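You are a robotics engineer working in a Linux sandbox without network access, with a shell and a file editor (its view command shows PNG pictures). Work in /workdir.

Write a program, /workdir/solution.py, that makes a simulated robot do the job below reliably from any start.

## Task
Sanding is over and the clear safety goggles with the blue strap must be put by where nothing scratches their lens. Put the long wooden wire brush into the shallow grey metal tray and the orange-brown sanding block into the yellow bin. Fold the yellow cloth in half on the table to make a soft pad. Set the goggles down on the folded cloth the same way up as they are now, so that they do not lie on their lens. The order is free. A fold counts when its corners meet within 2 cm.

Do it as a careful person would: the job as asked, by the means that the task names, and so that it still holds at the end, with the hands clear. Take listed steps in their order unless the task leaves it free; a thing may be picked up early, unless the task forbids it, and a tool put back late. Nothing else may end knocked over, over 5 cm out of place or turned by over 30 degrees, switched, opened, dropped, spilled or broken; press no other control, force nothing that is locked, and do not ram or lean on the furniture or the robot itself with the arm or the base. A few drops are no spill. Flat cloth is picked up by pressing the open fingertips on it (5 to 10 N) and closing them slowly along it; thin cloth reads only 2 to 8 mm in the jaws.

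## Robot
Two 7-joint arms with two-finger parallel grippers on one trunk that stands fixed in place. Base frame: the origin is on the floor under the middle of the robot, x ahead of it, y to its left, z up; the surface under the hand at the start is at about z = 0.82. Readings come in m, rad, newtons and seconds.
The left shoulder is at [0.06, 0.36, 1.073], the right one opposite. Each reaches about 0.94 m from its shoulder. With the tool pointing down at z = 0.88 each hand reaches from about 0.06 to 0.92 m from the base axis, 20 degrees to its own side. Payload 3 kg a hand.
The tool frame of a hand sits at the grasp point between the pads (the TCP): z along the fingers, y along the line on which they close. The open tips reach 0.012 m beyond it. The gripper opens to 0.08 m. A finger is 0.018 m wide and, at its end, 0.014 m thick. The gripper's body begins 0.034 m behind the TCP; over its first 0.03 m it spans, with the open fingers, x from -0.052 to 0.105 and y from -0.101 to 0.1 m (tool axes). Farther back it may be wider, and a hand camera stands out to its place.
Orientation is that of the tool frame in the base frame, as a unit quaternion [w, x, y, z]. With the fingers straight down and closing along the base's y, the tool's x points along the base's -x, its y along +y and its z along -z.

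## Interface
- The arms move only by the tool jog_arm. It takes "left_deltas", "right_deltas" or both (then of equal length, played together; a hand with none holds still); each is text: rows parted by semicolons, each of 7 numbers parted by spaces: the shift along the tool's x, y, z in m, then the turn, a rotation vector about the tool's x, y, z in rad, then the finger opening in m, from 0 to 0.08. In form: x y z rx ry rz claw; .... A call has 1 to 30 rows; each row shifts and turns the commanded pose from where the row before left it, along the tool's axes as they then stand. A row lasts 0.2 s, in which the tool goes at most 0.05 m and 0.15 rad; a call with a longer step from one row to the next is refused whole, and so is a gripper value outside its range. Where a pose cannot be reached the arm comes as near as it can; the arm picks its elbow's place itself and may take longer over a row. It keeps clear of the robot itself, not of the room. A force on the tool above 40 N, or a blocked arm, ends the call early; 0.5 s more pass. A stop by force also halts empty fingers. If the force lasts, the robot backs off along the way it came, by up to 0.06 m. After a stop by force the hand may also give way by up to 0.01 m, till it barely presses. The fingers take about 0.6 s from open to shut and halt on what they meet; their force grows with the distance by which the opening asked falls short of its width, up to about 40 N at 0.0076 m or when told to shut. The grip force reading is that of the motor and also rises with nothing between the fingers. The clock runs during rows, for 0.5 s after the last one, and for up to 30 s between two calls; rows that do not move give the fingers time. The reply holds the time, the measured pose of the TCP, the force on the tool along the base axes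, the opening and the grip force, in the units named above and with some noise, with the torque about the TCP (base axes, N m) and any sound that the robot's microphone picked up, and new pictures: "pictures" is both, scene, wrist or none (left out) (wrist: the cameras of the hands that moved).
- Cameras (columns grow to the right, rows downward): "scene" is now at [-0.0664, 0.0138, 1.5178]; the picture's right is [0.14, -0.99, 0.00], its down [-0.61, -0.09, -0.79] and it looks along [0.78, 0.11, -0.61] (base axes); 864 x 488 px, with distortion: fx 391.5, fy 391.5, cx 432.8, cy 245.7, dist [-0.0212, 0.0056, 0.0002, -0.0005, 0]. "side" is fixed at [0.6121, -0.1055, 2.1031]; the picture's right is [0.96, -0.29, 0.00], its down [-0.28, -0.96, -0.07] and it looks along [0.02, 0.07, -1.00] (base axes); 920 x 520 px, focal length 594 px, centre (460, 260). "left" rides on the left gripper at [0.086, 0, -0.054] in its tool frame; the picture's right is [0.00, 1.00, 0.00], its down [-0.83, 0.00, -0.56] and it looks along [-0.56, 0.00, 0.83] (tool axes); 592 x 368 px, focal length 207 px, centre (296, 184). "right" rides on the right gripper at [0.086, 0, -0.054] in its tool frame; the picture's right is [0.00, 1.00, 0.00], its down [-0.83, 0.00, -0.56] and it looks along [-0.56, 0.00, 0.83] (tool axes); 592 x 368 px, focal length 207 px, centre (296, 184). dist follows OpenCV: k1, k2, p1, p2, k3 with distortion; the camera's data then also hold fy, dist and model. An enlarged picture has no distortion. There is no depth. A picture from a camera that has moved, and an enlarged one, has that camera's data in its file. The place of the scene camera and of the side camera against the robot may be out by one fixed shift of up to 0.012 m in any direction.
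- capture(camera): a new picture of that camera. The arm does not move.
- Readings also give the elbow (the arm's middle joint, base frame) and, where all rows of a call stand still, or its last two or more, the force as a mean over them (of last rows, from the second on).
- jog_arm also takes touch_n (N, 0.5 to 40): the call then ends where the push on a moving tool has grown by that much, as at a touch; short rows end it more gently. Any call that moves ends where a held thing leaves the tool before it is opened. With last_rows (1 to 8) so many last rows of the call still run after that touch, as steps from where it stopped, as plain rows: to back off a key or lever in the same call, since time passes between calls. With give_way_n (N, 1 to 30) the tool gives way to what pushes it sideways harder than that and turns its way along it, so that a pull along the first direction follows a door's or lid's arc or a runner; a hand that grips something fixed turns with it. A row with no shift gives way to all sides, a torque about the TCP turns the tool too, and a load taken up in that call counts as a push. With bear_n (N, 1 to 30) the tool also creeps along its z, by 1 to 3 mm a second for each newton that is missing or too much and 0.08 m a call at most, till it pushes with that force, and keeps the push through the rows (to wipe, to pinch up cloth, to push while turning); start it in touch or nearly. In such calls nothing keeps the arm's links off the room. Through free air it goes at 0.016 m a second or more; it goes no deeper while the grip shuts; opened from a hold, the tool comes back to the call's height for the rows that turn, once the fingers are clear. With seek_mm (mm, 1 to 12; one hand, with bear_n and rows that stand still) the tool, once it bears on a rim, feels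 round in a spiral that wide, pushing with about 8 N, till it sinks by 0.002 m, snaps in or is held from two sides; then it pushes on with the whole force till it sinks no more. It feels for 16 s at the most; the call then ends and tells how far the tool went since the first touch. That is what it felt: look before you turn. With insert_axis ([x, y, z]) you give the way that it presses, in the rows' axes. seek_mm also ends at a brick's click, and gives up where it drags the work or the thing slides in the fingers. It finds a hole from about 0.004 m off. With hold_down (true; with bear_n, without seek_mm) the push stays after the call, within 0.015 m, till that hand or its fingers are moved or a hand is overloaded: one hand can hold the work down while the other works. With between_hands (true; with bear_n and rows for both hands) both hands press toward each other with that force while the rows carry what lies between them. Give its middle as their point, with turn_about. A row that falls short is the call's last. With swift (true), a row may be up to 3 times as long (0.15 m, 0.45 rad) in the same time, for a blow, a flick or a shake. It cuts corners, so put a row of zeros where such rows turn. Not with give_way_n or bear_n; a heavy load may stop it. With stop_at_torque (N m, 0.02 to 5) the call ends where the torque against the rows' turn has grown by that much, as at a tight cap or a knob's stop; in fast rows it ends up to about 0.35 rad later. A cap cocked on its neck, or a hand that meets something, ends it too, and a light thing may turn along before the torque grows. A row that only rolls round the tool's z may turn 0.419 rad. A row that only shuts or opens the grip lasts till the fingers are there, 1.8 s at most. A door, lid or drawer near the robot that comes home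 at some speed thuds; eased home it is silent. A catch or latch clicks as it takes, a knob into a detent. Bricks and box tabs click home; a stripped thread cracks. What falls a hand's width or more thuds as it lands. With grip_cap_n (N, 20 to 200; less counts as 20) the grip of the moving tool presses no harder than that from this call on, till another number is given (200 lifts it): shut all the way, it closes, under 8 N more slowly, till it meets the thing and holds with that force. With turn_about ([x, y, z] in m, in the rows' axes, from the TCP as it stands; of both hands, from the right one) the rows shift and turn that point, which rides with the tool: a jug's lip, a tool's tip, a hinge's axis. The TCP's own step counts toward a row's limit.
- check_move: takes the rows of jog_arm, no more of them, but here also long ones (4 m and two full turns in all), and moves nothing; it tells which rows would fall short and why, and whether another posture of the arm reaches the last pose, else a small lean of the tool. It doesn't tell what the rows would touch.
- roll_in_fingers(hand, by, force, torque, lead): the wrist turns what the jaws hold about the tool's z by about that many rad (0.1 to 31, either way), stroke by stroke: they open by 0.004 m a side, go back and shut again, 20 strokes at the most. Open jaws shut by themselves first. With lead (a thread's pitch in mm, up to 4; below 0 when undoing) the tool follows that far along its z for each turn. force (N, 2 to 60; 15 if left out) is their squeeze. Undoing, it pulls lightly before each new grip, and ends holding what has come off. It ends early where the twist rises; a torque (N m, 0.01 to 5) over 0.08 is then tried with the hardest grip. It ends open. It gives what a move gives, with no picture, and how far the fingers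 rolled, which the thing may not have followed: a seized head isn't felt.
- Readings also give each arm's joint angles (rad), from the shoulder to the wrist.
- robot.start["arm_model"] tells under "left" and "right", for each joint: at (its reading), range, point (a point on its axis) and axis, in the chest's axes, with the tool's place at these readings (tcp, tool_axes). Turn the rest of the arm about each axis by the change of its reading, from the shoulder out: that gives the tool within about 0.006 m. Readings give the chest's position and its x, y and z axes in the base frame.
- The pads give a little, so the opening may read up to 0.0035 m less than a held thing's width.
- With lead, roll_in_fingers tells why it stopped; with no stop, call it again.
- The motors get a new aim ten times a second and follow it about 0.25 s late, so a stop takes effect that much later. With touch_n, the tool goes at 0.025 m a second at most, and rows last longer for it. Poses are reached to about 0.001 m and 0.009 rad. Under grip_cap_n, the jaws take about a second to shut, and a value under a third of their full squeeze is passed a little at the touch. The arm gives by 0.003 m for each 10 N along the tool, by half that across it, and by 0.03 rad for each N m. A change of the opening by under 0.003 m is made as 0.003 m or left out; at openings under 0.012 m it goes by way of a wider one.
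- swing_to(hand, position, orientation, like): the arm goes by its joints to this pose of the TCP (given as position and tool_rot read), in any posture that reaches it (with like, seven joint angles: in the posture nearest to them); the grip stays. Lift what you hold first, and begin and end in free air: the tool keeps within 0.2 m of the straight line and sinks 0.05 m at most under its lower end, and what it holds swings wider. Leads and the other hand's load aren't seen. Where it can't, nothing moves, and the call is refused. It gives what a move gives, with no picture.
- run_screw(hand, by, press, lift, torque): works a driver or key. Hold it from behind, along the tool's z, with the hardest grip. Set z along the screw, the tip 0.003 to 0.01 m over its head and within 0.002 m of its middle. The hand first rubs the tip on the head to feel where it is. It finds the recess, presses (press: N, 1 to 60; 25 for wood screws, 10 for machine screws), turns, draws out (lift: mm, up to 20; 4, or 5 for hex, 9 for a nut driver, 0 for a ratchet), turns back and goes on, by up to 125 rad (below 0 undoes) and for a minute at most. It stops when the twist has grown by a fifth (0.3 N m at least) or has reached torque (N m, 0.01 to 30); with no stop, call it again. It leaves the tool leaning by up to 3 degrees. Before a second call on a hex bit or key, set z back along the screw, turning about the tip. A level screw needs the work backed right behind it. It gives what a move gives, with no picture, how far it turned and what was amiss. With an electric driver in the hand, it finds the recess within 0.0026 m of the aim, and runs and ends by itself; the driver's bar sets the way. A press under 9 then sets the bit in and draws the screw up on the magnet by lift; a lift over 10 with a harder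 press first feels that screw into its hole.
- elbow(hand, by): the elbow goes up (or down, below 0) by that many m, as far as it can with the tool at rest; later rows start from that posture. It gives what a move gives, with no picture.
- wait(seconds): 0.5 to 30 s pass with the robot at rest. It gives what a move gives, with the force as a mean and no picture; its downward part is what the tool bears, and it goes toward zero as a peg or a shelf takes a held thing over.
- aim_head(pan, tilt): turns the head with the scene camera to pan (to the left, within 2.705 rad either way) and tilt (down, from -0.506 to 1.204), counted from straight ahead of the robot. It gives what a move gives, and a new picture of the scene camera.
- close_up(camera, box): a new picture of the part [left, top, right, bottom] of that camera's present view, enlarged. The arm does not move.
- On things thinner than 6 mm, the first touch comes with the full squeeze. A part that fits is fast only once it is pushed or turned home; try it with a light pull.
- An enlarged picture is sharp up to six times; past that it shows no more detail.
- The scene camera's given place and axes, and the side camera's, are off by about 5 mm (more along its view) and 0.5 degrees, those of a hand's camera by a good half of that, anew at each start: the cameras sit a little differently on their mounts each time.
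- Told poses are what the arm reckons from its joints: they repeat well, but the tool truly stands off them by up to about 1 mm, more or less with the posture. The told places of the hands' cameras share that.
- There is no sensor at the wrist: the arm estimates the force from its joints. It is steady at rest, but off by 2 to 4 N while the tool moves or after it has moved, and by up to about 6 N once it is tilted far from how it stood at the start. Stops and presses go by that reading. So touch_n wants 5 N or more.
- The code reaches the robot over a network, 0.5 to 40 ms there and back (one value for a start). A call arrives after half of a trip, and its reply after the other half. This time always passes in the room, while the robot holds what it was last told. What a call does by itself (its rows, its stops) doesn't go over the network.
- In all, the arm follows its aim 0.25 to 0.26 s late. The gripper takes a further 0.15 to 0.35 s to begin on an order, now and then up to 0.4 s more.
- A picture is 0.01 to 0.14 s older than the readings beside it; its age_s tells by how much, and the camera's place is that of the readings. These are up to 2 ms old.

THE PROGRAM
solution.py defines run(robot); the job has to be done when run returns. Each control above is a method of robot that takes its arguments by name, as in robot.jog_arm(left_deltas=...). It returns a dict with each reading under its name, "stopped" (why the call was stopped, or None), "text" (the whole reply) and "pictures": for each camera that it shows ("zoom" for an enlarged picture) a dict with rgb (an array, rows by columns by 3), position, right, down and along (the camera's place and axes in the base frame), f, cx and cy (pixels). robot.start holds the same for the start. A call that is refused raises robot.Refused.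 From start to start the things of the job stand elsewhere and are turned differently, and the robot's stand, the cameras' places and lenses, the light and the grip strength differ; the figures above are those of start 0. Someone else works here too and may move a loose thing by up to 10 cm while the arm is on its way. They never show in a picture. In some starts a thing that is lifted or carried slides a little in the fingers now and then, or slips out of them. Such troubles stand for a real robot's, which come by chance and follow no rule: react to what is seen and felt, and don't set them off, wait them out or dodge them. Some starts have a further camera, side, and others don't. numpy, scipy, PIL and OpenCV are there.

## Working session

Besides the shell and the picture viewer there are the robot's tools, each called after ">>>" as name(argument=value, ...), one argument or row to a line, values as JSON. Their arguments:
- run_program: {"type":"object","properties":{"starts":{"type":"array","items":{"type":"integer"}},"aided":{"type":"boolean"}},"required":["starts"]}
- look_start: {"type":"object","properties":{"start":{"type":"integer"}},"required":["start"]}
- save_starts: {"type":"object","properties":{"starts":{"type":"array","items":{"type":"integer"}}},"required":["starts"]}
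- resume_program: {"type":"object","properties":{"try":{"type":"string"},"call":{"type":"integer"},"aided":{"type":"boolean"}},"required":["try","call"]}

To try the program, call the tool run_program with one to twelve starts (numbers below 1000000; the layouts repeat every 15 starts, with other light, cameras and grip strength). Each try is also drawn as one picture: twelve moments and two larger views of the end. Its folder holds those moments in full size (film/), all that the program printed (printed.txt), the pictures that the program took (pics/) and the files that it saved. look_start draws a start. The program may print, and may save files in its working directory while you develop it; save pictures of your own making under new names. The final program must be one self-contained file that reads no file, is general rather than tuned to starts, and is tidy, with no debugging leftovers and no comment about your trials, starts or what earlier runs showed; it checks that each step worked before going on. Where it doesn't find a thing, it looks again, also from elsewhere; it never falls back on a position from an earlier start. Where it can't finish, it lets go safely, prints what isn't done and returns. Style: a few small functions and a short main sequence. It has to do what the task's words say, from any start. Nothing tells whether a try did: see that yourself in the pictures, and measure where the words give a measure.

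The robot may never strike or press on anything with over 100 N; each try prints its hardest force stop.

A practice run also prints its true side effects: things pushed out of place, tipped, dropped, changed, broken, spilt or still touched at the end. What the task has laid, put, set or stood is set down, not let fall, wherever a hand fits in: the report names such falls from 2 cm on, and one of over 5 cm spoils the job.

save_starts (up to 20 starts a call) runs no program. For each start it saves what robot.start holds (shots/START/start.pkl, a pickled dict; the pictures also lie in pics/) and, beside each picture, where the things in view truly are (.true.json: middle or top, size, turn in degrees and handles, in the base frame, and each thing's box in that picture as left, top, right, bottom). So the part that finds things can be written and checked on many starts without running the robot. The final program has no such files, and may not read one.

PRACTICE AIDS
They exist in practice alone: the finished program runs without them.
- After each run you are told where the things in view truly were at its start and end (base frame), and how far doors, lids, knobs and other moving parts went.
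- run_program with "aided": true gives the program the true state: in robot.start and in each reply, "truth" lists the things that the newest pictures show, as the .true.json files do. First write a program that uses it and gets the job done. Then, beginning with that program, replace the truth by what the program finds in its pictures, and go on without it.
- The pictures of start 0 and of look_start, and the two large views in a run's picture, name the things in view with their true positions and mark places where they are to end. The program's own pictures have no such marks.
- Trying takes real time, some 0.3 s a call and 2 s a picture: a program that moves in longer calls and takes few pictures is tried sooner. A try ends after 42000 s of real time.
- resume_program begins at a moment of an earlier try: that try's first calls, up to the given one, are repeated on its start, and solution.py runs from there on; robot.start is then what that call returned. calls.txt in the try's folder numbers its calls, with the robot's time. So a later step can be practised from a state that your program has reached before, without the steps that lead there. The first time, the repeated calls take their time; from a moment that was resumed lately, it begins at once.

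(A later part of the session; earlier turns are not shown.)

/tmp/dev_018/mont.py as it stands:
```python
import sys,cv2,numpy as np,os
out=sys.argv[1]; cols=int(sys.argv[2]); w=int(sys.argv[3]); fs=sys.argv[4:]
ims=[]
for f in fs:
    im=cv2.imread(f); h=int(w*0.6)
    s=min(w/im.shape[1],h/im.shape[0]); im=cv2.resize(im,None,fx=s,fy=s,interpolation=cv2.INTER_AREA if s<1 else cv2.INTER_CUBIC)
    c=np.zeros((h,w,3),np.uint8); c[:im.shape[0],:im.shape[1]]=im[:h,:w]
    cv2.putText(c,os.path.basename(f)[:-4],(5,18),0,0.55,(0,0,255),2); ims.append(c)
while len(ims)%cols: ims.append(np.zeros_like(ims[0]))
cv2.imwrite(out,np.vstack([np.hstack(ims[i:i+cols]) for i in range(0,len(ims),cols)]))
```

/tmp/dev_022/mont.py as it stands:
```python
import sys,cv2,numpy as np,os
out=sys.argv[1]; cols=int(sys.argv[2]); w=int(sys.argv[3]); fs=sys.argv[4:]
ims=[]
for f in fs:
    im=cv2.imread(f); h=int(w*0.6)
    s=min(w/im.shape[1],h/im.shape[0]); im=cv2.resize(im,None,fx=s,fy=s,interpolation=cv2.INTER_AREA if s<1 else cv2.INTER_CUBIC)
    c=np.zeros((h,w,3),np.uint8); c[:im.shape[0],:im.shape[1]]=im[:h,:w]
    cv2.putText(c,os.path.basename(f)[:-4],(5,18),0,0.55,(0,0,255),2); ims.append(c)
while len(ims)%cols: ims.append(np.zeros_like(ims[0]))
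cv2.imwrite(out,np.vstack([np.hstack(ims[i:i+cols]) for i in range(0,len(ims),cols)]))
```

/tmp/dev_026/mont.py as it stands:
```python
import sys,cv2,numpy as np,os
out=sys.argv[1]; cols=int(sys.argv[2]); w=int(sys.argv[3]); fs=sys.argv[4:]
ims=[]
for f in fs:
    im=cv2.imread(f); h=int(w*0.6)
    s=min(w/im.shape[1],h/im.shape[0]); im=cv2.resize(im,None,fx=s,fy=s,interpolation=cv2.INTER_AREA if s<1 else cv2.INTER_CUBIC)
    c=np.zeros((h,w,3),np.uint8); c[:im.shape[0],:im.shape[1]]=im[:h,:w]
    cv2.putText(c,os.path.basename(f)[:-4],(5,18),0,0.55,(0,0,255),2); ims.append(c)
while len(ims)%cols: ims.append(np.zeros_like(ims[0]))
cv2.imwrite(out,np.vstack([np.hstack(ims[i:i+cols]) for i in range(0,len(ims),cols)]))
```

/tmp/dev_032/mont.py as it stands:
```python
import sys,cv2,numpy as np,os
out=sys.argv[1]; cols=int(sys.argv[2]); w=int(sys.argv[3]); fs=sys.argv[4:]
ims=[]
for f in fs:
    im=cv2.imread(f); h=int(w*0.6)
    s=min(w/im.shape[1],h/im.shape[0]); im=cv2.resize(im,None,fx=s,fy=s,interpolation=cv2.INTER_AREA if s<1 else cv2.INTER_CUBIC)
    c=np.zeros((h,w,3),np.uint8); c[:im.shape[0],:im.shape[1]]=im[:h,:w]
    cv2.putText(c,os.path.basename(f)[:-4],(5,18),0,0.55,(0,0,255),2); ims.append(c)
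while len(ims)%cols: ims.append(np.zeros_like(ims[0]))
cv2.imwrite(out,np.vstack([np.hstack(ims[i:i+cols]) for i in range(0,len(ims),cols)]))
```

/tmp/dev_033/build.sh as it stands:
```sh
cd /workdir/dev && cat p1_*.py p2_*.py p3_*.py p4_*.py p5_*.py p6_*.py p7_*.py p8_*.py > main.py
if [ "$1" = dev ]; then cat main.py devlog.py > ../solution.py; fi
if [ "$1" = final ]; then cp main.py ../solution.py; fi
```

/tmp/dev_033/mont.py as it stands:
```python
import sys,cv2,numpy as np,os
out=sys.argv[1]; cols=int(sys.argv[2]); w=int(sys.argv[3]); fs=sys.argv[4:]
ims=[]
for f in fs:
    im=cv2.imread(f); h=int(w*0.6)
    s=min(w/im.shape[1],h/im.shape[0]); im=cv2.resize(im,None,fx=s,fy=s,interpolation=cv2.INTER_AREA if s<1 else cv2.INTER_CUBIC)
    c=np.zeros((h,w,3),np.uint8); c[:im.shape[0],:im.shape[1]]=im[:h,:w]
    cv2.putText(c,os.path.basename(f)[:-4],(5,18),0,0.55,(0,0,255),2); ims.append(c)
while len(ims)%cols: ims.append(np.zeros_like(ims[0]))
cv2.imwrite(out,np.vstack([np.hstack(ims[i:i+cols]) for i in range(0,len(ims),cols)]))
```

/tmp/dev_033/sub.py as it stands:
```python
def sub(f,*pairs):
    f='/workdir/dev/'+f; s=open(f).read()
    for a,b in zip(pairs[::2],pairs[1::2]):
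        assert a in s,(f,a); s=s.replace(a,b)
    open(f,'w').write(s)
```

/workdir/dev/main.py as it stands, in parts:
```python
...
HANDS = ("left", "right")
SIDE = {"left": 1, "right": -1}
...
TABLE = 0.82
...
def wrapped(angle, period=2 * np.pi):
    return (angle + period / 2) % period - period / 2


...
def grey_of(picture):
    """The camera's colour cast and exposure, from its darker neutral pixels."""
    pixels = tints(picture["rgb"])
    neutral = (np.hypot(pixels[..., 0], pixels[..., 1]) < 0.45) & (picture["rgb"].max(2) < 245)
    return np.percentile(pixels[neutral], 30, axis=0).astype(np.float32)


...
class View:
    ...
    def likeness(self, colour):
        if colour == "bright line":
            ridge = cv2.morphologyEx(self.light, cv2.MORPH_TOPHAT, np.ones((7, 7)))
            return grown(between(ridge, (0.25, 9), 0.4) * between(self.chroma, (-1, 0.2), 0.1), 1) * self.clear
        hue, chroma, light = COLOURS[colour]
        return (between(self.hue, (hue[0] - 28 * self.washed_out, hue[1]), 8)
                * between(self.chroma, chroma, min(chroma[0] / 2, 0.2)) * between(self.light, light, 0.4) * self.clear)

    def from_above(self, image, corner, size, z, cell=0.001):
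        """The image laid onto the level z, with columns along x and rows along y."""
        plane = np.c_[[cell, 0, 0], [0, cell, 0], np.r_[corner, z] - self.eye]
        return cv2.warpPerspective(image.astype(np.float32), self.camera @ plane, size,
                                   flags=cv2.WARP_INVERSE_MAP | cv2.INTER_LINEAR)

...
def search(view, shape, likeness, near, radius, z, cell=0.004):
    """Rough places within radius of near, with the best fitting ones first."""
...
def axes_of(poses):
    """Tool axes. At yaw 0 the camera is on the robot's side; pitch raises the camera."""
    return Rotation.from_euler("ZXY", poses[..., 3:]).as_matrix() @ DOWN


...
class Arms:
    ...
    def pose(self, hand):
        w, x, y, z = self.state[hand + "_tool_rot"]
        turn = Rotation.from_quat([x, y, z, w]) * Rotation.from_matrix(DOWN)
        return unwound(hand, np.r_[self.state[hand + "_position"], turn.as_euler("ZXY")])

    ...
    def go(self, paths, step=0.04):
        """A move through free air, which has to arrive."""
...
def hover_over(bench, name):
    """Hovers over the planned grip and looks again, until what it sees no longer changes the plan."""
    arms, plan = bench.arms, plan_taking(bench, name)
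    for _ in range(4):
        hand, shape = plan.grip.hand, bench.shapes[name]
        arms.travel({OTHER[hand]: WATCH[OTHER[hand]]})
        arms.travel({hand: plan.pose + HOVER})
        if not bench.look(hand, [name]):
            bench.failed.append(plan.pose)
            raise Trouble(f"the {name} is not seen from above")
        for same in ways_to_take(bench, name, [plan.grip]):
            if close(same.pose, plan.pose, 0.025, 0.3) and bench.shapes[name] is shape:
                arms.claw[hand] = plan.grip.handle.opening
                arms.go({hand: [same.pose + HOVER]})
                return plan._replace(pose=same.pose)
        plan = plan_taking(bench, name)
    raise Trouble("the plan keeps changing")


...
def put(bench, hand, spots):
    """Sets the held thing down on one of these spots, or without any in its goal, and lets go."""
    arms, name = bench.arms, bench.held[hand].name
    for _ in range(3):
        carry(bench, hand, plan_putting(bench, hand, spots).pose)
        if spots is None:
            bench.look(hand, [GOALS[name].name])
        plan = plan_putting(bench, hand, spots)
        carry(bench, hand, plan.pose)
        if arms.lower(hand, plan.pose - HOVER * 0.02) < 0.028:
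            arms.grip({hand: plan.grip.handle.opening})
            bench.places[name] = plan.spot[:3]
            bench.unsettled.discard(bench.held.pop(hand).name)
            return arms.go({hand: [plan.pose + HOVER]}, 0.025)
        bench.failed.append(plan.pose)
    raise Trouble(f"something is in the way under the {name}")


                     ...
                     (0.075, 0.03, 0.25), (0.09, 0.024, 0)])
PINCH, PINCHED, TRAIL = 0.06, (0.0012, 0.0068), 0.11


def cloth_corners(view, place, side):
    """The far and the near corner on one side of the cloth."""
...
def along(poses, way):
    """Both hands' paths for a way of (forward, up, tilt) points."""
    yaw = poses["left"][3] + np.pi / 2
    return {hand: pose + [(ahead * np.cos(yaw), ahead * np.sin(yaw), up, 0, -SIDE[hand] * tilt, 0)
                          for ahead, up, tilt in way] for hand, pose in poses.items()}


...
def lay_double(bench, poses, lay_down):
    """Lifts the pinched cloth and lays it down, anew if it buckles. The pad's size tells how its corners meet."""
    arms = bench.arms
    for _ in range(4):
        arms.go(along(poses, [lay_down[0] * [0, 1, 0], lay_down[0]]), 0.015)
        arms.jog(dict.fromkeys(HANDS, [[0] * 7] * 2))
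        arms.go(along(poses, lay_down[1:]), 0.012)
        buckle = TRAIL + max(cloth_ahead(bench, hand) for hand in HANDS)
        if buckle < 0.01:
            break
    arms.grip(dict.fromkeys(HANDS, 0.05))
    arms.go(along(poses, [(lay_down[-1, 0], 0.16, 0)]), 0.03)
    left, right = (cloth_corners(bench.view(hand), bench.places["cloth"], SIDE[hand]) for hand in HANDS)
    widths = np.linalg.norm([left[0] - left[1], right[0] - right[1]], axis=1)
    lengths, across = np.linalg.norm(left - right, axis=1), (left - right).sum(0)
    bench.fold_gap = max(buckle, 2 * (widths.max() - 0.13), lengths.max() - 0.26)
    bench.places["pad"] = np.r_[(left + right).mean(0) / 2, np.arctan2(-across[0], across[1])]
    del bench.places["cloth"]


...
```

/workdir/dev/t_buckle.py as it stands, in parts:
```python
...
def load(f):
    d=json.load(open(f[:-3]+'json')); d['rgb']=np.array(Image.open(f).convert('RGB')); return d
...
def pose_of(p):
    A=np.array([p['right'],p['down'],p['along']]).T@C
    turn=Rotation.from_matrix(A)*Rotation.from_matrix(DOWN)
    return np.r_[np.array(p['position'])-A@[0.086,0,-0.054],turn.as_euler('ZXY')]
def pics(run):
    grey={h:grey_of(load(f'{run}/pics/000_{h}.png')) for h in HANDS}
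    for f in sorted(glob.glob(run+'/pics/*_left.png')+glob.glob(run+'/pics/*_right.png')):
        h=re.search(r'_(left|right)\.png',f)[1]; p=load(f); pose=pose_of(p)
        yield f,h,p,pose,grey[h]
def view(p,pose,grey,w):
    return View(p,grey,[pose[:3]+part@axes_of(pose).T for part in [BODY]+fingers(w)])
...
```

```bash
cd /workdir; cat > /tmp/tb2.py <<'EOF'
import sys; sys.path.insert(0,'/workdir/dev')
from t_buckle import *
grey={h:grey_of(load(f'runs/027_start15/pics/000_{h}.png')) for h in HANDS}
for run in ('runs/028_start15','runs/029_start15'):
    for f in sorted(glob.glob(run+'/pics/*.png')):
        h=re.search(r'_(left|right)\.png',f)[1]; p=load(f); pose=pose_of(p)
        c=cloth_corners(view(p,pose,grey[h],0.005),np.array([0.62,0.031,0]),SIDE[h]); a=SIDE[h]*(c-pose[:2])@axes_of(pose)[:2,1]*1000
        print(f,np.round(pose[:3]*1000),a.round(),round(a.sum()+110))
# pad measures
for run in sorted(glob.glob('runs/033_*')+glob.glob('runs/032_*')+glob.glob('runs/027_*')+glob.glob('runs/026_*')):
    L=list(pics(run)); idx=[i for i,(f,h,p,pose,g) in enumerate(L) if abs(abs(wrapped(pose[3]))-np.pi/2)<0.3 and h=='right' and pose[2]<0.85]
    pin=[i for i in idx if L[i][3][2]<0.839][-1]
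    mid=(L[pin][3][:2]+L[pin-1][3][:2])/2; yaw=L[pin-1][3][3]+np.pi/2
    (l,r)=(cloth_corners(view(p,pose,g,0.05),np.r_[mid,yaw],SIDE[h]) for f,h,p,pose,g in L[idx[-1]+1:idx[-1]+3])
    w=np.linalg.norm([l[0]-l[1],r[0]-r[1]],axis=1)*1000; n=np.linalg.norm(l-r,axis=1)*1000
    print(run,w.round(),n.round(),'gap',round(2*(w.max()-130)),round(n.max()-260))
EOF
python3 /tmp/tb2.py; python3 dev/mont.py /tmp/m15.png 2 592 runs/028_start15/pics/121_left.png runs/029_start15/pics/123_left.png runs/029_start15/pics/127_left.png runs/029_start15/pics/132_left.png
```

```text
runs/028_start15/pics/121_left.png [691. 135. 846.] [ 12. -96.] 26
runs/028_start15/pics/122_right.png [689. -76. 846.] [ -11. -104.] -4
runs/028_start15/pics/126_left.png [751. 134. 845.] [ 13. -97.] 26
runs/028_start15/pics/127_right.png [749. -76. 846.] [  -6. -103.] 2
runs/028_start15/pics/130_left.png [752. 133. 986.] [  22. -111.] 21
runs/028_start15/pics/131_right.png [749. -77. 986.] [  17. -102.] 25
runs/029_start15/pics/123_left.png [491. 136. 968.] [-5. -7.] 99
runs/029_start15/pics/124_right.png [489. -74. 967.] [ -9. -11.] 91
runs/029_start15/pics/127_left.png [691. 135. 845.] [   1. -102.] 8
runs/029_start15/pics/128_right.png [688. -76. 846.] [  -6. -103.] 1
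runs/029_start15/pics/132_left.png [691. 134. 847.] [  -5. -114.] -9
runs/029_start15/pics/133_right.png [688. -77. 846.] [  -6. -101.] 3
runs/026_start215 [131. 128.] [255. 265.] gap 2 5
runs/026_start216 [134. 122.] [250. 257.] gap 8 -3
runs/026_start217 [132. 124.] [252. 260.] gap 4 0
runs/026_start218 [129. 119.] [254. 262.] gap -2 2
runs/026_start219 [132. 121.] [254. 265.] gap 4 5
runs/026_start220 [128. 125.] [255. 263.] gap -4 3
runs/026_start221 [134. 127.] [257. 267.] gap 8 7
runs/026_start222 [129. 123.] [244. 257.] gap -2 -3
runs/026_start223 [126. 122.] [249. 259.] gap -8 -1
runs/026_start224 [133. 123.] [254. 263.] gap 6 3
runs/026_start225 [125. 123.] [254. 264.] gap -10 4
runs/026_start226 [130. 123.] [254. 261.] gap 0 1
runs/027_start15 [127. 121.] [254. 258.] gap -6 -2
runs/027_start225 [127. 121.] [255. 265.] gap -7 5
runs/027_start30 [133. 122.] [255. 266.] gap 6 6
runs/032_start15 [131. 121.] [258. 259.] gap 2 -1
runs/032_start216 [132. 124.] [250. 259.] gap 4 -1
runs/032_start221 [133. 128.] [257. 268.] gap 6 8
runs/032_start223 [128. 125.] [250. 258.] gap -4 -2
runs/032_start224 [133. 123.] [258. 267.] gap 6 7
runs/032_start225 [128. 124.] [257. 262.] gap -4 2
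runs/032_start226 [132. 123.] [251. 259.] gap 4 -1
runs/032_start30 [132. 127.] [257. 265.] gap 4 5
runs/032_start32 [125. 125.] [251. 260.] gap -10 0
runs/032_start69 [130. 120.] [253. 259.] gap 0 -1
runs/033_start227 [123. 126.] [259. 264.] gap -7 4
runs/033_start228 [130. 124.] [252. 260.] gap 0 0
runs/033_start229 [130. 129.] [249. 255.] gap 0 -5
runs/033_start230 [130. 120.] [249. 257.] gap -1 -3
runs/033_start231 [130. 126.] [252. 260.] gap 0 0
runs/033_start232 [129. 123.] [250. 255.] gap -2 -5
runs/033_start233 [126. 126.] [246. 256.] gap -8 -4
runs/033_start234 [129. 127.] [254. 264.] gap -2 4
runs/033_start235 [126. 122.] [253. 257.] gap -8 -3
runs/033_start236 [127. 124.] [254. 257.] gap -6 -3
runs/033_start237 [128. 123.] [253. 263.] gap -4 3
runs/033_start240 [128. 126.] [252. 263.] gap -4 3
```

View /tmp/m15.png

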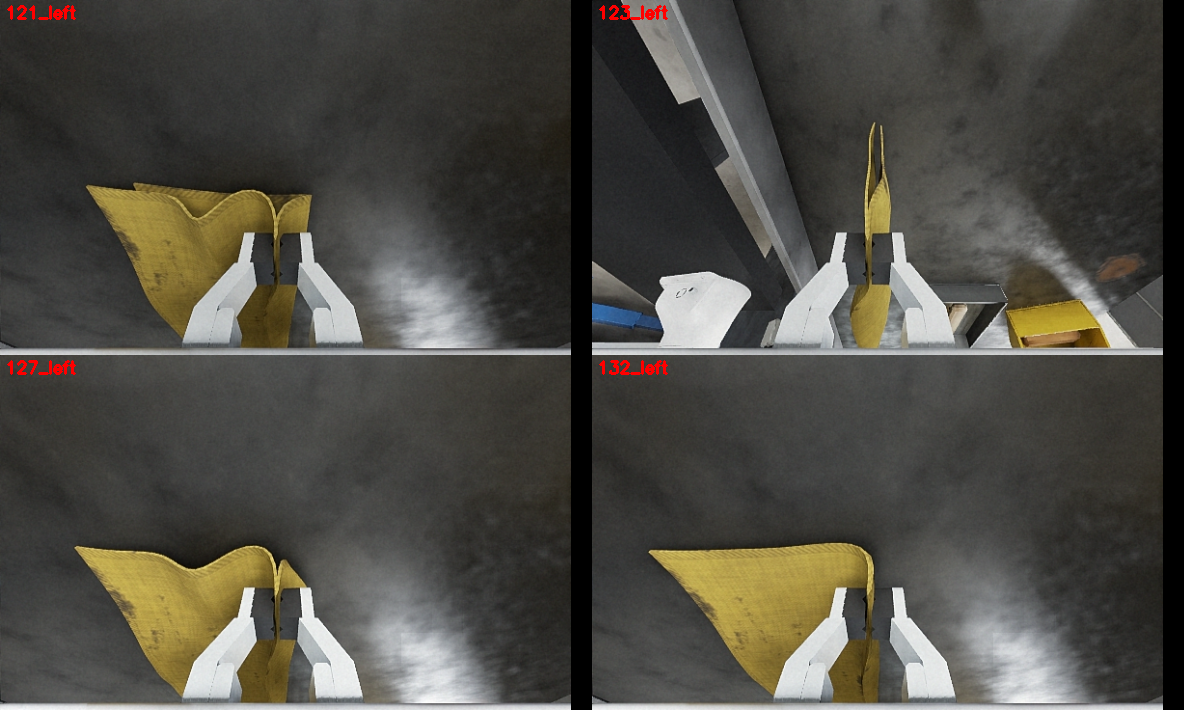

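```bash
cd /workdir; cat > /tmp/tb3.py <<'EOF'
import sys; sys.path.insert(0,'/workdir/dev')
from t_buckle import *
def feats(p,pose,grey,h):
    v=view(p,pose,grey,0.003); corner,size=pose[:2]-0.22,(440,440)
    y=np.uint8(v.from_above(v.likeness('yellow'),corner,size,TABLE+0.001)>0.4); y=cv2.morphologyEx(y,cv2.MORPH_OPEN,np.ones((3,3)))
    pts=corner+0.001*np.argwhere(y)[:,::-1]-pose[:2]; A=axes_of(pose)
    ahead,out=SIDE[h]*pts@A[:2,1]*1000,pts@A[:2,0]*1000
    k=(out>-60)&(out<80)&(abs(ahead)<150); ahead,out=ahead[k],out[k]
    lo=ahead.min(); bins=np.arange(lo+8,-12,4); prof=np.array([out[(ahead>=b)&(ahead<b+4)].max() for b in bins])
    notch=np.max(np.minimum(np.maximum.accumulate(prof),np.maximum.accumulate(prof[::-1])[::-1])-prof)
    return f"{ahead.max():.0f}/{lo:.0f} n{notch:.0f}"
grey={h:grey_of(load(f'runs/027_start15/pics/000_{h}.png')) for h in HANDS}
for run in ('runs/028_start15','runs/029_start15'):
    for f in sorted(glob.glob(run+'/pics/*.png')):
        h=re.search(r'_(left|right)\.png',f)[1]; p=load(f); pose=pose_of(p)
        if pose[2]<0.85: print(f,feats(p,pose,grey[h],h))
for run in sorted(glob.glob('runs/033_*')+glob.glob('runs/032_*')):
    print(run[5:],' | '.join(h[0]+' '+feats(p,pose,g,h) for f,h,p,pose,g in pics(run) if abs(abs(wrapped(pose[3]))-np.pi/2)<0.25 and 0.839<pose[2]<0.85))
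EOF
python3 /tmp/tb3.py; cat runs/031_*/printed.txt | cut -c1-330
```

```text
runs/028_start15/pics/121_left.png 13/-107 n3
runs/028_start15/pics/122_right.png 2/-105 n4
runs/028_start15/pics/126_left.png 13/-108 n2
runs/028_start15/pics/127_right.png 2/-104 n4
runs/029_start15/pics/127_left.png 9/-108 n15
runs/029_start15/pics/128_right.png 2/-104 n5
runs/029_start15/pics/132_left.png -2/-116 n0
runs/029_start15/pics/133_right.png 2/-108 n13
032_start15 l -2/-116 n0 | r 2/-108 n6
032_start216 l 4/-112 n2 | r 3/-106 n1
032_start221 l -1/-122 n1 | r -5/-120 n7
032_start223 l 3/-109 n1 | r 4/-110 n7
032_start224 l 2/-117 n0 | r -4/-112 n9
032_start225 l 4/-105 n0 | r 5/-108 n7
032_start226 l 5/-110 n1 | r -6/-108 n7
032_start30 l 3/-118 n1 | r 0/-116 n7
032_start32 l 9/-106 n1 | r 101/-110 n3 | l 9/-104 n1 | r 104/-109 n6 | l 9/-104 n1 | r 101/-110 n3 | l 9/-105 n1 | r 103/-110 n5
032_start69 l 4/-110 n1 | r 4/-98 n0 | l 5/-110 n0 | r 4/-98 n1 | l 5/-111 n0 | r 4/-99 n5 | l 5/-110 n1 | r 4/-98 n6
033_start227 l 1/-107 n0 | r 107/-117 n8
033_start228 l 5/-114 n1 | r 3/-110 n6
033_start229 l 16/-108 n1 | r 2/-118 n6 | l 18/-109 n2 | r 2/-118 n5 | l 17/-110 n1 | r 2/-118 n6 | l 18/-110 n2 | r 2/-118 n6
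033_start230 l 5/-108 n1 | r 3/-104 n5
033_start231 l 8/-115 n1 | r -6/-115 n7
033_start232 l 7/-113 n2 | r -1/-114 n5
033_start233 l 9/-103 n2 | r 5/-112 n4 | l 8/-103 n1 | r 5/-112 n1 | l 7/-103 n2 | r 5/-112 n4 | l 11/-103 n2 | r 5/-112 n3
033_start234 l -0/-110 n1 | r -0/-108 n6
033_start235 l 7/-105 n1 | r 2/-103 n4 | l 7/-105 n1 | r 2/-104 n3 | l 7/-105 n1 | r 2/-104 n5 | l 7/-105 n1 | r 3/-103 n4
033_start236 l 6/-109 n2 | r 2/-109 n5
033_start237 l -1/-115 n1 | r 4/-110 n8
033_start240 l 8/-112 n2 | r -4/-116 n7
```

```bash
cd /workdir/dev; python3 - <<'EOF'
from sub import sub
sub('p7_cloth.py', 'PINCH, PINCHED, TRAIL = 0.06, (0.0012, 0.0068), 0.11\n',
 '''# The jaws' opening before a pinch, the widths that it may read, and how far a smooth double layer trails behind them.
PINCH, PINCHED, TRAIL = 0.06, (0.0012, 0.01), 0.105
''', '''    for _ in range(4):
        arms.go(along(poses, [lay_down[0]''', '''    for _ in range(3):
        arms.go(along(poses, [lay_down[0]''', 'if buckle < 0.01:', 'if buckle < 0.006:')
EOF
cd /workdir; sh dev/build.sh final; cmp solution.py dev/main.py && echo same; awk 'length>120' solution.py | wc -l; diff /tmp/solution_033.py solution.py; cp solution.py /tmp/solution_035.py; rm -rf /tmp/dev_035; cp -r dev /tmp/dev_035
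python3 dev/mont.py /tmp/e33.png 3 520 $(for s in 227 228 229 230 231 232 234 235 236 237 240 233; do ls runs/033_start$s/pics/*_left.png | tail -1; done)
```

```text
same
0
977c977,978
< PINCH, PINCHED, TRAIL = 0.06, (0.0012, 0.0068), 0.11
---
> # The jaws' opening before a pinch, the widths that it may read, and how far a smooth double layer trails behind them.
> PINCH, PINCHED, TRAIL = 0.06, (0.0012, 0.01), 0.105
1064c1065
<     for _ in range(4):
---
>     for _ in range(3):
1069c1070
<         if buckle < 0.01:
---
>         if buckle < 0.006:
```

View /tmp/e33.png

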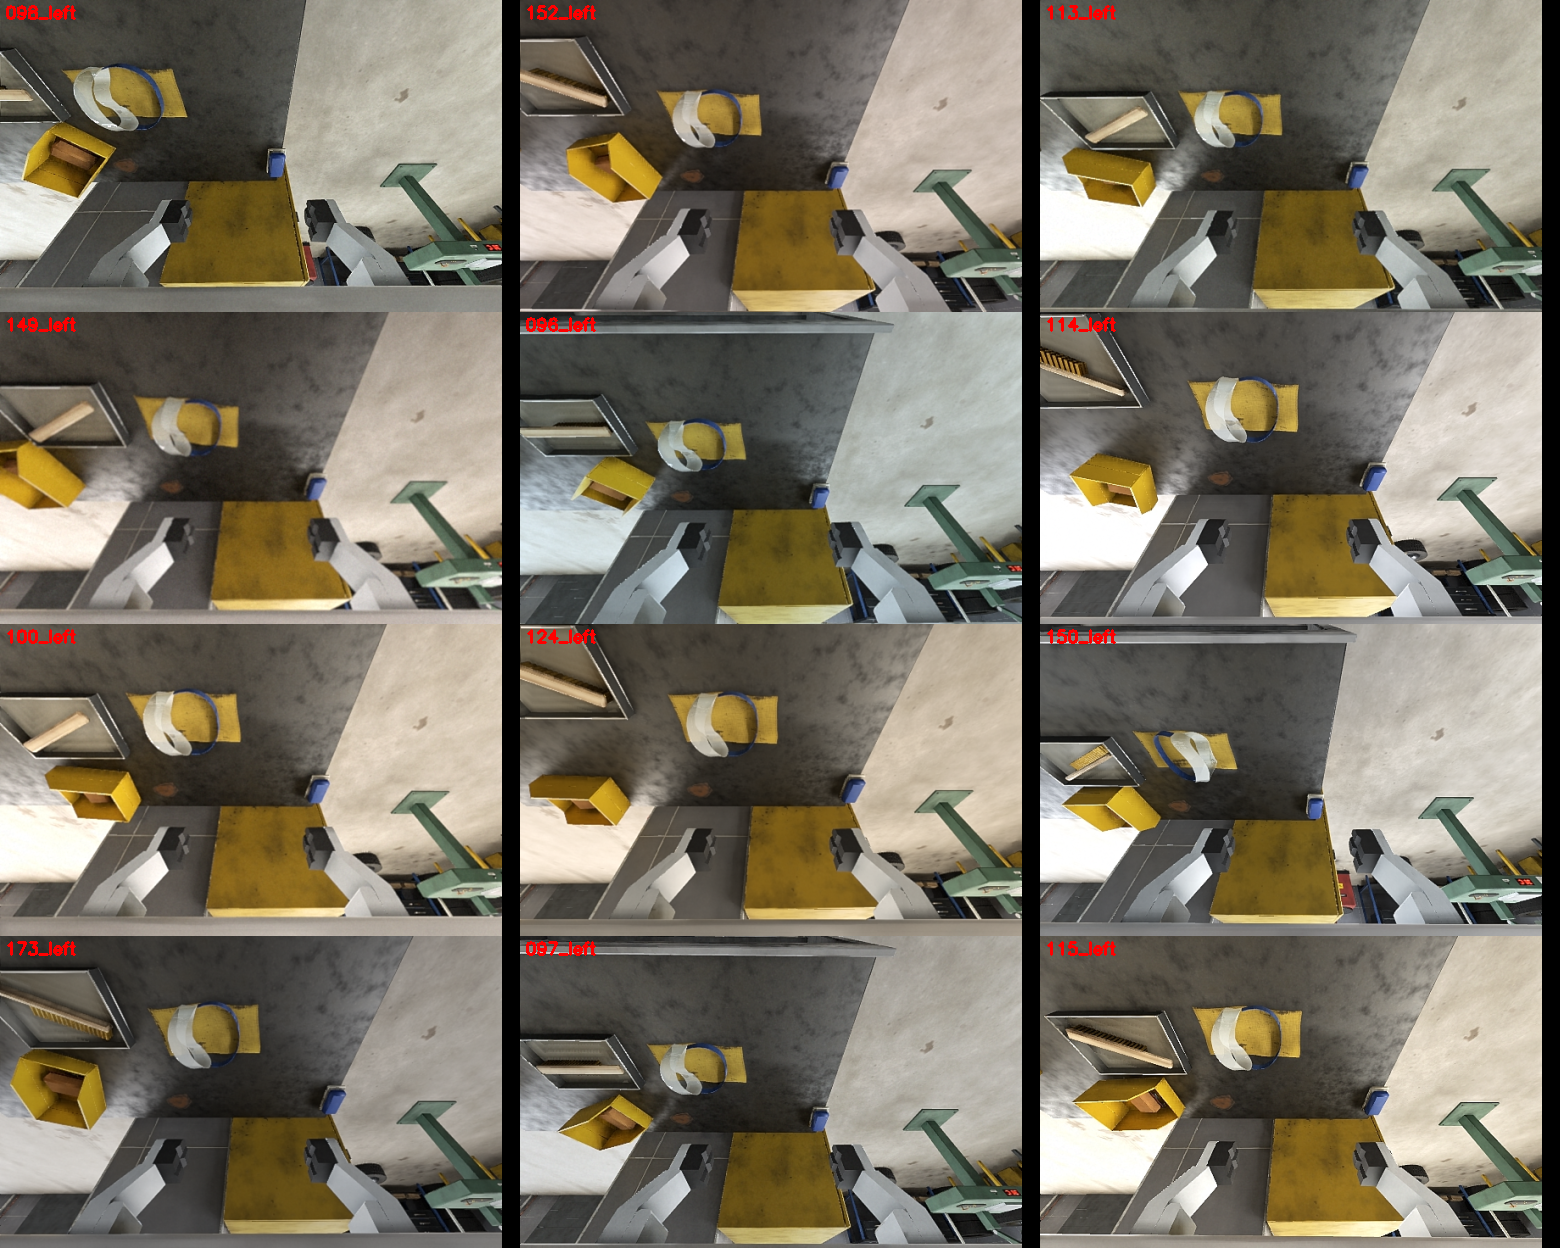

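>>> run_program(
  starts=[238,239,241,242,243,244,245,246,247,248,249,252],
)

```text
start 238: the program ran to its end; ended at 248 s after 102 calls; force stops 0; side effects: none; picture: runs/035_start238/film.png
truly, at the start (base frame, m): wire brush middle [0.868, 0.239, 0.839], turned -14.0 degrees; silver plug tray top [0.5, -0.394, 0.824], turned 90.0 degrees; sanding block middle [0.908, -0.081, 0.837], turned -57.0 degrees; parts bin middle [0.88, -0.427, 0.87], turned 75.0 degrees; polishing cloth middle [0.549, -0.018, 0.821], its own corners [[0.682, -0.155, 0.821], [0.686, 0.106, 0.821], [0.423, 0.113, 0.821], [0.419, -0.148, 0.821]], 100% lying open; body repair table top top [0.66, -0.25, 0.82], turned 90.0 degrees; safety goggles middle [0.556, 0.281, 0.857], turned 139.0 degrees; plug tray middle [0.5, -0.394, 0.837], turned 90.0 degrees
truly, at the end (base frame, m): wire brush middle [0.502, -0.391, 0.843], turned -66.0 degrees; silver plug tray top [0.5, -0.394, 0.824], turned 90.0 degrees; sanding block middle [0.897, -0.439, 0.847], turned -105.0 degrees; parts bin middle [0.88, -0.427, 0.87], turned 75.0 degrees; polishing cloth middle [0.6, -0.02, 0.822], its own corners [[0.532, -0.151, 0.821], [0.545, 0.109, 0.821], [0.545, 0.108, 0.823], [0.537, -0.149, 0.823]], 56% lying open; body repair table top top [0.66, -0.25, 0.82], turned 90.0 degrees; safety goggles middle [0.604, -0.017, 0.859], turned -4.0 degrees; plug tray middle [0.5, -0.394, 0.837], turned 90.0 degrees
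block: the fingertips could not draw the block
All done.

start 239: the program ran to its end; ended at 230 s after 96 calls; force stops 0; side effects: none; picture: runs/035_start239/film.png
truly, at the start (base frame, m): wire brush middle [0.892, 0.08, 0.839], turned -159.0 degrees; silver plug tray top [0.559, -0.35, 0.824], turned 90.0 degrees; sanding block middle [0.741, -0.166, 0.837], turned -83.0 degrees; parts bin middle [0.829, -0.418, 0.87], turned 156.0 degrees; polishing cloth middle [0.549, -0.018, 0.821], its own corners [[0.682, -0.155, 0.821], [0.686, 0.106, 0.821], [0.423, 0.113, 0.821], [0.419, -0.148, 0.821]], 100% lying open; body repair table top top [0.66, -0.25, 0.82], turned 90.0 degrees; safety goggles middle [0.521, 0.272, 0.857], turned -148.0 degrees; plug tray middle [0.559, -0.35, 0.837], turned 90.0 degrees
truly, at the end (base frame, m): wire brush middle [0.563, -0.347, 0.843], turned 115.0 degrees; silver plug tray top [0.559, -0.35, 0.824], turned 90.0 degrees; sanding block middle [0.841, -0.399, 0.847], turned -25.0 degrees; parts bin middle [0.829, -0.418, 0.87], turned 156.0 degrees; polishing cloth middle [0.598, -0.018, 0.822], its own corners [[0.536, -0.152, 0.821], [0.539, 0.109, 0.821], [0.539, 0.109, 0.823], [0.541, -0.149, 0.823]], 55% lying open; body repair table top top [0.66, -0.25, 0.82], turned 90.0 degrees; safety goggles middle [0.599, -0.019, 0.86], turned 2.0 degrees; plug tray middle [0.559, -0.35, 0.837], turned 90.0 degrees
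brush: no pose to set the brush down
All done.

start 241: the program ran to its end; ended at 301 s after 133 calls; force stops 0; side effects: none; picture: runs/035_start241/film.png
truly, at the start (base frame, m): wire brush middle [0.892, 0.23, 0.839], turned -37.0 degrees; silver plug tray top [0.665, -0.3, 0.824], turned 90.0 degrees; sanding block middle [0.83, 0.042, 0.837], turned 47.0 degrees; parts bin middle [0.888, -0.324, 0.87], turned 28.0 degrees; polishing cloth middle [0.599, 0.031, 0.821], its own corners [[0.732, -0.105, 0.821], [0.736, 0.155, 0.821], [0.473, 0.162, 0.821], [0.469, -0.098, 0.821]], 100% lying open; body repair table top top [0.71, -0.2, 0.82], turned 90.0 degrees; safety goggles middle [0.661, 0.373, 0.857], turned -26.0 degrees; plug tray middle [0.665, -0.3, 0.837], turned 90.0 degrees
truly, at the end (base frame, m): wire brush middle [0.668, -0.304, 0.843], turned 66.0 degrees; silver plug tray top [0.665, -0.3, 0.824], turned 90.0 degrees; sanding block middle [0.895, -0.328, 0.845], turned 27.0 degrees; parts bin middle [0.888, -0.324, 0.87], turned 28.0 degrees; polishing cloth middle [0.686, 0.044, 0.822], its own corners [[0.614, -0.08, 0.821], [0.641, 0.177, 0.821], [0.641, 0.175, 0.823], [0.616, -0.079, 0.823]], 54% lying open; body repair table top top [0.71, -0.2, 0.82], turned 90.0 degrees; safety goggles middle [0.686, 0.044, 0.86], turned -1.0 degrees; plug tray middle [0.665, -0.3, 0.837], turned 90.0 degrees
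truly, parts that move: diagnostic station print button slides from 0 (shut) to 5 (open) mm: -0 at the start, -0 to -0 on the way, -0 at the end
brush: it slipped out of the jaws
fold: it slipped out of the jaws
fold: the cloth's corners do not meet
fold: the cloth's corners do not meet
fold: the cloth's corners do not meet
fold: the cloth's corners do not meet
fold: the cloth's corners do not meet
Not done: folding the cloth (the cloth's corners do not meet)

start 242: the program ran to its end; ended at 175 s after 77 calls; force stops 0; side effects: none; picture: runs/035_start242/film.png
truly, at the start (base frame, m): wire brush middle [0.834, 0.076, 0.839], turned -35.0 degrees; silver plug tray top [0.527, -0.4, 0.824], turned 90.0 degrees; sanding block middle [0.744, -0.091, 0.837], turned 70.0 degrees; parts bin middle [0.756, -0.341, 0.87], turned -137.0 degrees; polishing cloth middle [0.499, -0.069, 0.821], its own corners [[0.632, -0.205, 0.821], [0.636, 0.055, 0.821], [0.373, 0.062, 0.821], [0.369, -0.198, 0.821]], 100% lying open; body repair table top top [0.61, -0.3, 0.82], turned 90.0 degrees; safety goggles middle [0.538, 0.246, 0.857], turned -113.0 degrees; wheel weight middle [0.697, -0.286, 0.827], turned -125.0 degrees; wheel weight middle [0.731, -0.246, 0.827], turned -126.0 degrees; wheel weight middle [0.73, -0.313, 0.827], turned -136.0 degrees; wheel weight middle [0.762, -0.28, 0.827], turned -148.0 degrees; plug tray middle [0.527, -0.4, 0.837], turned 90.0 degrees
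truly, at the end (base frame, m): wire brush middle [0.533, -0.407, 0.843], turned -90.0 degrees; silver plug tray top [0.527, -0.4, 0.824], turned 90.0 degrees; sanding block middle [0.752, -0.336, 0.845], turned 44.0 degrees; parts bin middle [0.756, -0.341, 0.87], turned -137.0 degrees; polishing cloth middle [0.545, -0.07, 0.822], its own corners [[0.489, -0.206, 0.821], [0.481, 0.054, 0.821], [0.481, 0.056, 0.823], [0.493, -0.201, 0.823]], 56% lying open; body repair table top top [0.61, -0.3, 0.82], turned 90.0 degrees; safety goggles middle [0.545, -0.067, 0.86], turned 7.0 degrees; plug tray middle [0.527, -0.4, 0.837], turned 90.0 degrees
All done.

start 243: the program ran to its end; ended at 237 s after 100 calls; force stops 0; side effects: none; picture: runs/035_start243/film.png
truly, at the start (base frame, m): wire brush middle [0.829, 0.208, 0.839], turned 75.0 degrees; silver plug tray top [0.5, -0.275, 0.824], turned 90.0 degrees; sanding block middle [0.871, -0.073, 0.837], turned 163.0 degrees; parts bin middle [0.784, -0.283, 0.87], turned -79.0 degrees; polishing cloth middle [0.549, 0.082, 0.821], its own corners [[0.682, -0.055, 0.821], [0.686, 0.206, 0.821], [0.423, 0.213, 0.821], [0.419, -0.048, 0.821]], 100% lying open; body repair table top top [0.66, -0.15, 0.82], turned 90.0 degrees; safety goggles middle [0.533, 0.397, 0.857], turned 134.0 degrees; wheel weight middle [0.691, -0.253, 0.827], turned -69.0 degrees; wheel weight middle [0.736, -0.245, 0.827], turned -91.0 degrees; wheel weight middle [0.706, -0.303, 0.827], turned -67.0 degrees; wheel weight middle [0.747, -0.29, 0.827], turned -78.0 degrees; plug tray middle [0.5, -0.275, 0.837], turned 90.0 degrees
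truly, at the end (base frame, m): wire brush middle [0.492, -0.278, 0.843], turned 66.0 degrees; silver plug tray top [0.5, -0.275, 0.824], turned 90.0 degrees; sanding block middle [0.77, -0.29, 0.846], turned -78.0 degrees; parts bin middle [0.784, -0.283, 0.87], turned -79.0 degrees; polishing cloth middle [0.598, 0.078, 0.822], its own corners [[0.536, -0.055, 0.821], [0.539, 0.206, 0.821], [0.539, 0.205, 0.823], [0.54, -0.052, 0.823]], 54% lying open; body repair table top top [0.66, -0.15, 0.82], turned 90.0 degrees; safety goggles middle [0.6, 0.077, 0.86], turned 1.0 degrees; plug tray middle [0.5, -0.275, 0.837], turned 90.0 degrees
block: the jaws missed the block
All done.

start 244: the program ran to its end; ended at 201 s after 88 calls; force stops 0; side effects: none; picture: runs/035_start244/film.png
truly, at the start (base frame, m): wire brush middle [0.854, 0.219, 0.839], turned 27.0 degrees; silver plug tray top [0.617, -0.25, 0.824], turned 90.0 degrees; sanding block middle [0.762, 0.037, 0.837], turned 141.0 degrees; parts bin middle [0.828, -0.401, 0.87], turned -20.0 degrees; polishing cloth middle [0.549, 0.081, 0.821], its own corners [[0.682, -0.055, 0.821], [0.686, 0.205, 0.821], [0.423, 0.212, 0.821], [0.419, -0.048, 0.821]], 100% lying open; body repair table top top [0.66, -0.15, 0.82], turned 90.0 degrees; safety goggles middle [0.459, 0.414, 0.857], turned -144.0 degrees; plug tray middle [0.617, -0.25, 0.837], turned 90.0 degrees; felt pad middle [0.85, 0.48, 0.84], turned -180.0 degrees
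truly, at the end (base frame, m): wire brush middle [0.617, -0.247, 0.843], turned -66.0 degrees; silver plug tray top [0.617, -0.25, 0.824], turned 90.0 degrees; sanding block middle [0.826, -0.408, 0.845], turned 157.0 degrees; parts bin middle [0.828, -0.401, 0.87], turned -20.0 degrees; polishing cloth middle [0.596, 0.079, 0.822], its own corners [[0.528, -0.051, 0.821], [0.542, 0.209, 0.821], [0.543, 0.208, 0.823], [0.533, -0.049, 0.823]], 56% lying open; body repair table top top [0.66, -0.15, 0.82], turned 90.0 degrees; safety goggles middle [0.599, 0.077, 0.859], turned -3.0 degrees; plug tray middle [0.617, -0.25, 0.837], turned 90.0 degrees
brush: the jaws missed the brush
All done.

start 245: the program ran to its end; ended at 252 s after 108 calls; force stops 0; side effects: none; picture: runs/035_start245/film.png
truly, at the start (base frame, m): wire brush middle [0.815, 0.205, 0.839], turned 26.0 degrees; silver plug tray top [0.57, -0.25, 0.824], turned 90.0 degrees; sanding block middle [0.775, 0.046, 0.837], turned -51.0 degrees; parts bin middle [0.766, -0.483, 0.87], turned -84.0 degrees; polishing cloth middle [0.549, 0.081, 0.821], its own corners [[0.682, -0.055, 0.821], [0.686, 0.205, 0.821], [0.423, 0.212, 0.821], [0.419, -0.048, 0.821]], 100% lying open; body repair table top top [0.66, -0.15, 0.82], turned 90.0 degrees; safety goggles middle [0.455, 0.379, 0.857], turned 147.0 degrees; plug tray middle [0.57, -0.25, 0.837], turned 90.0 degrees
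truly, at the end (base frame, m): wire brush middle [0.57, -0.252, 0.843], turned -66.0 degrees; silver plug tray top [0.57, -0.25, 0.824], turned 90.0 degrees; sanding block middle [0.75, -0.487, 0.846], turned -83.0 degrees; parts bin middle [0.766, -0.483, 0.87], turned -84.0 degrees; polishing cloth middle [0.6, 0.081, 0.822], its own corners [[0.537, -0.053, 0.821], [0.541, 0.208, 0.821], [0.541, 0.209, 0.822], [0.542, -0.049, 0.823]], 57% lying open; body repair table top top [0.66, -0.15, 0.82], turned 90.0 degrees; safety goggles middle [0.602, 0.081, 0.86], turned 2.0 degrees; plug tray middle [0.57, -0.25, 0.837], turned 90.0 degrees
block: the jaws missed the block
goggles: it slipped out of the jaws
All done.

start 246: the program ran to its end; ended at 402 s after 173 calls; force stops 0; side effects: none; picture: runs/035_start246/film.png
truly, at the start (base frame, m): wire brush middle [0.933, 0.143, 0.839], turned -175.0 degrees; silver plug tray top [0.596, -0.3, 0.824], turned 90.0 degrees; sanding block middle [0.813, 0.016, 0.837], turned -146.0 degrees; parts bin middle [0.827, -0.309, 0.87], turned 41.0 degrees; polishing cloth middle [0.599, 0.031, 0.821], its own corners [[0.732, -0.105, 0.821], [0.736, 0.155, 0.821], [0.473, 0.162, 0.821], [0.469, -0.098, 0.821]], 100% lying open; body repair table top top [0.71, -0.2, 0.82], turned 90.0 degrees; safety goggles middle [0.51, 0.365, 0.857], turned 17.0 degrees; plug tray middle [0.596, -0.3, 0.837], turned 90.0 degrees
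truly, at the end (base frame, m): wire brush middle [0.598, -0.304, 0.843], turned 66.0 degrees; silver plug tray top [0.596, -0.3, 0.824], turned 90.0 degrees; sanding block middle [0.837, -0.327, 0.847], turned -138.0 degrees; parts bin middle [0.827, -0.309, 0.87], turned 41.0 degrees; polishing cloth middle [0.572, -0.033, 0.822], its own corners [[0.455, -0.122, 0.821], [0.579, 0.106, 0.821], [0.579, 0.108, 0.823], [0.462, -0.122, 0.823]], 56% lying open; body repair table top top [0.71, -0.2, 0.82], turned 90.0 degrees; safety goggles middle [0.592, -0.041, 0.859], turned -16.0 degrees; plug tray middle [0.596, -0.3, 0.837], turned 90.0 degrees
block: it slipped out of the jaws
brush: it slipped out of the jaws
brush: it slipped out of the jaws
brush: it slipped out of the jaws
brush: it slipped out of the jaws
brush: it slipped out of the jaws
fold: the cloth's corners do not meet
fold: the cloth's corners do not meet
fold: the cloth's corners do not meet
fold: the cloth's corners do not meet
fold: the cloth's corners do not meet
fold: the cloth's corners do not meet
Not done: folding the cloth (the cloth's corners do not meet)

start 247: the program ran to its end; ended at 172 s after 77 calls; force stops 0; side effects: none; picture: runs/035_start247/film.png
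truly, at the start (base frame, m): wire brush middle [0.742, 0.141, 0.839], turned -73.0 degrees; silver plug tray top [0.45, -0.246, 0.824], turned 90.0 degrees; sanding block middle [0.618, -0.112, 0.837], turned 77.0 degrees; parts bin middle [0.829, -0.351, 0.87], turned 69.0 degrees; polishing cloth middle [0.499, 0.131, 0.821], its own corners [[0.632, -0.005, 0.821], [0.636, 0.255, 0.821], [0.373, 0.262, 0.821], [0.369, 0.002, 0.821]], 100% lying open; body repair table top top [0.61, -0.1, 0.82], turned 90.0 degrees; safety goggles middle [0.503, 0.469, 0.857], turned -156.0 degrees
truly, at the end (base frame, m): wire brush middle [0.452, -0.242, 0.843], turned -114.0 degrees; silver plug tray top [0.45, -0.246, 0.824], turned 90.0 degrees; sanding block middle [0.839, -0.353, 0.846], turned 68.0 degrees; parts bin middle [0.829, -0.351, 0.87], turned 69.0 degrees; polishing cloth middle [0.547, 0.131, 0.822], its own corners [[0.483, -0.002, 0.821], [0.489, 0.258, 0.821], [0.488, 0.259, 0.823], [0.489, 0.0, 0.823]], 56% lying open; body repair table top top [0.61, -0.1, 0.82], turned 90.0 degrees; safety goggles middle [0.55, 0.133, 0.859], turned -2.0 degrees; plug tray middle [0.45, -0.246, 0.837], turned 90.0 degrees
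All done.

start 248: the program ran to its end; ended at 199 s after 87 calls; force stops 0; side effects: none; picture: runs/035_start248/film.png
truly, at the start (base frame, m): wire brush middle [0.737, 0.155, 0.839], turned -39.0 degrees; silver plug tray top [0.581, -0.2, 0.824], turned 90.0 degrees; sanding block middle [0.743, -0.036, 0.837], turned -134.0 degrees; parts bin middle [0.784, -0.284, 0.87], turned -177.0 degrees; polishing cloth middle [0.499, 0.131, 0.821], its own corners [[0.632, -0.005, 0.821], [0.636, 0.255, 0.821], [0.373, 0.262, 0.821], [0.369, 0.002, 0.821]], 100% lying open; body repair table top top [0.61, -0.1, 0.82], turned 90.0 degrees; safety goggles middle [0.595, 0.431, 0.857], turned -178.0 degrees; plug tray middle [0.581, -0.2, 0.837], turned 90.0 degrees; wheel weight middle [0.774, -0.204, 0.827], turned -165.0 degrees; wheel weight middle [0.781, -0.246, 0.827], turned -176.0 degrees; wheel weight middle [0.825, -0.195, 0.827], turned -166.0 degrees; wheel weight middle [0.828, -0.241, 0.827], turned 172.0 degrees
truly, at the end (base frame, m): wire brush middle [0.585, -0.196, 0.843], turned -114.0 degrees; silver plug tray top [0.581, -0.2, 0.824], turned 90.0 degrees; sanding block middle [0.783, -0.271, 0.846], turned -177.0 degrees; parts bin middle [0.784, -0.284, 0.87], turned -177.0 degrees; polishing cloth middle [0.549, 0.13, 0.822], its own corners [[0.483, -0.002, 0.821], [0.494, 0.258, 0.821], [0.492, 0.258, 0.823], [0.49, -0.001, 0.823]], 56% lying open; body repair table top top [0.61, -0.1, 0.82], turned 90.0 degrees; safety goggles middle [0.553, 0.128, 0.859], turned 2.0 degrees; plug tray middle [0.581, -0.2, 0.837], turned 90.0 degrees
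All done.

start 249: the program ran to its end; ended at 206 s after 89 calls; force stops 0; side effects: none; picture: runs/035_start249/film.png
truly, at the start (base frame, m): wire brush middle [0.825, 0.185, 0.839], turned -8.0 degrees; silver plug tray top [0.571, -0.25, 0.824], turned 90.0 degrees; sanding block middle [0.789, 0.005, 0.837], turned 106.0 degrees; parts bin middle [0.796, -0.286, 0.87], turned -7.0 degrees; polishing cloth middle [0.499, 0.081, 0.821], its own corners [[0.632, -0.055, 0.821], [0.636, 0.205, 0.821], [0.373, 0.212, 0.821], [0.369, -0.048, 0.821]], 100% lying open; body repair table top top [0.61, -0.15, 0.82], turned 90.0 degrees; safety goggles middle [0.582, 0.337, 0.857], turned 168.0 degrees; plug tray middle [0.571, -0.25, 0.837], turned 90.0 degrees
truly, at the end (base frame, m): wire brush middle [0.567, -0.253, 0.843], turned -66.0 degrees; silver plug tray top [0.571, -0.25, 0.824], turned 90.0 degrees; sanding block middle [0.795, -0.295, 0.846], turned -8.0 degrees; parts bin middle [0.796, -0.286, 0.87], turned -7.0 degrees; polishing cloth middle [0.549, 0.077, 0.822], its own corners [[0.484, -0.055, 0.821], [0.492, 0.205, 0.821], [0.493, 0.205, 0.822], [0.487, -0.053, 0.823]], 53% lying open; body repair table top top [0.61, -0.15, 0.82], turned 90.0 degrees; safety goggles middle [0.554, 0.076, 0.859], turned -1.0 degrees; plug tray middle [0.571, -0.25, 0.837], turned 90.0 degrees
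All done.

start 252: the program ran to its end; ended at 171 s after 78 calls; force stops 0; side effects: none; picture: runs/035_start252/film.png
truly, at the start (base frame, m): wire brush middle [0.869, 0.199, 0.839], turned 98.0 degrees; silver plug tray top [0.5, -0.2, 0.824], turned 90.0 degrees; sanding block middle [0.774, 0.001, 0.837], turned -120.0 degrees; parts bin middle [0.731, -0.334, 0.87], turned -114.0 degrees; polishing cloth middle [0.499, 0.131, 0.821], its own corners [[0.632, -0.005, 0.821], [0.636, 0.255, 0.821], [0.373, 0.262, 0.821], [0.369, 0.002, 0.821]], 100% lying open; body repair table top top [0.61, -0.1, 0.82], turned 90.0 degrees; safety goggles middle [0.518, 0.402, 0.857], turned 141.0 degrees; plug tray middle [0.5, -0.2, 0.837], turned 90.0 degrees
truly, at the end (base frame, m): wire brush middle [0.497, -0.2, 0.843], turned 66.0 degrees; silver plug tray top [0.5, -0.2, 0.824], turned 90.0 degrees; sanding block middle [0.724, -0.332, 0.845], turned -112.0 degrees; parts bin middle [0.731, -0.334, 0.87], turned -114.0 degrees; polishing cloth middle [0.549, 0.131, 0.822], its own corners [[0.485, -0.002, 0.821], [0.491, 0.259, 0.821], [0.491, 0.258, 0.822], [0.491, 0.0, 0.823]], 56% lying open; body repair table top top [0.61, -0.1, 0.82], turned 90.0 degrees; safety goggles middle [0.554, 0.13, 0.859], turned 0.0 degrees; plug tray middle [0.5, -0.2, 0.837], turned 90.0 degrees; wheel weight middle [0.655, -0.307, 0.827], turned -101.0 degrees; wheel weight middle [0.67, -0.257, 0.827], turned -103.0 degrees
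All done.
```

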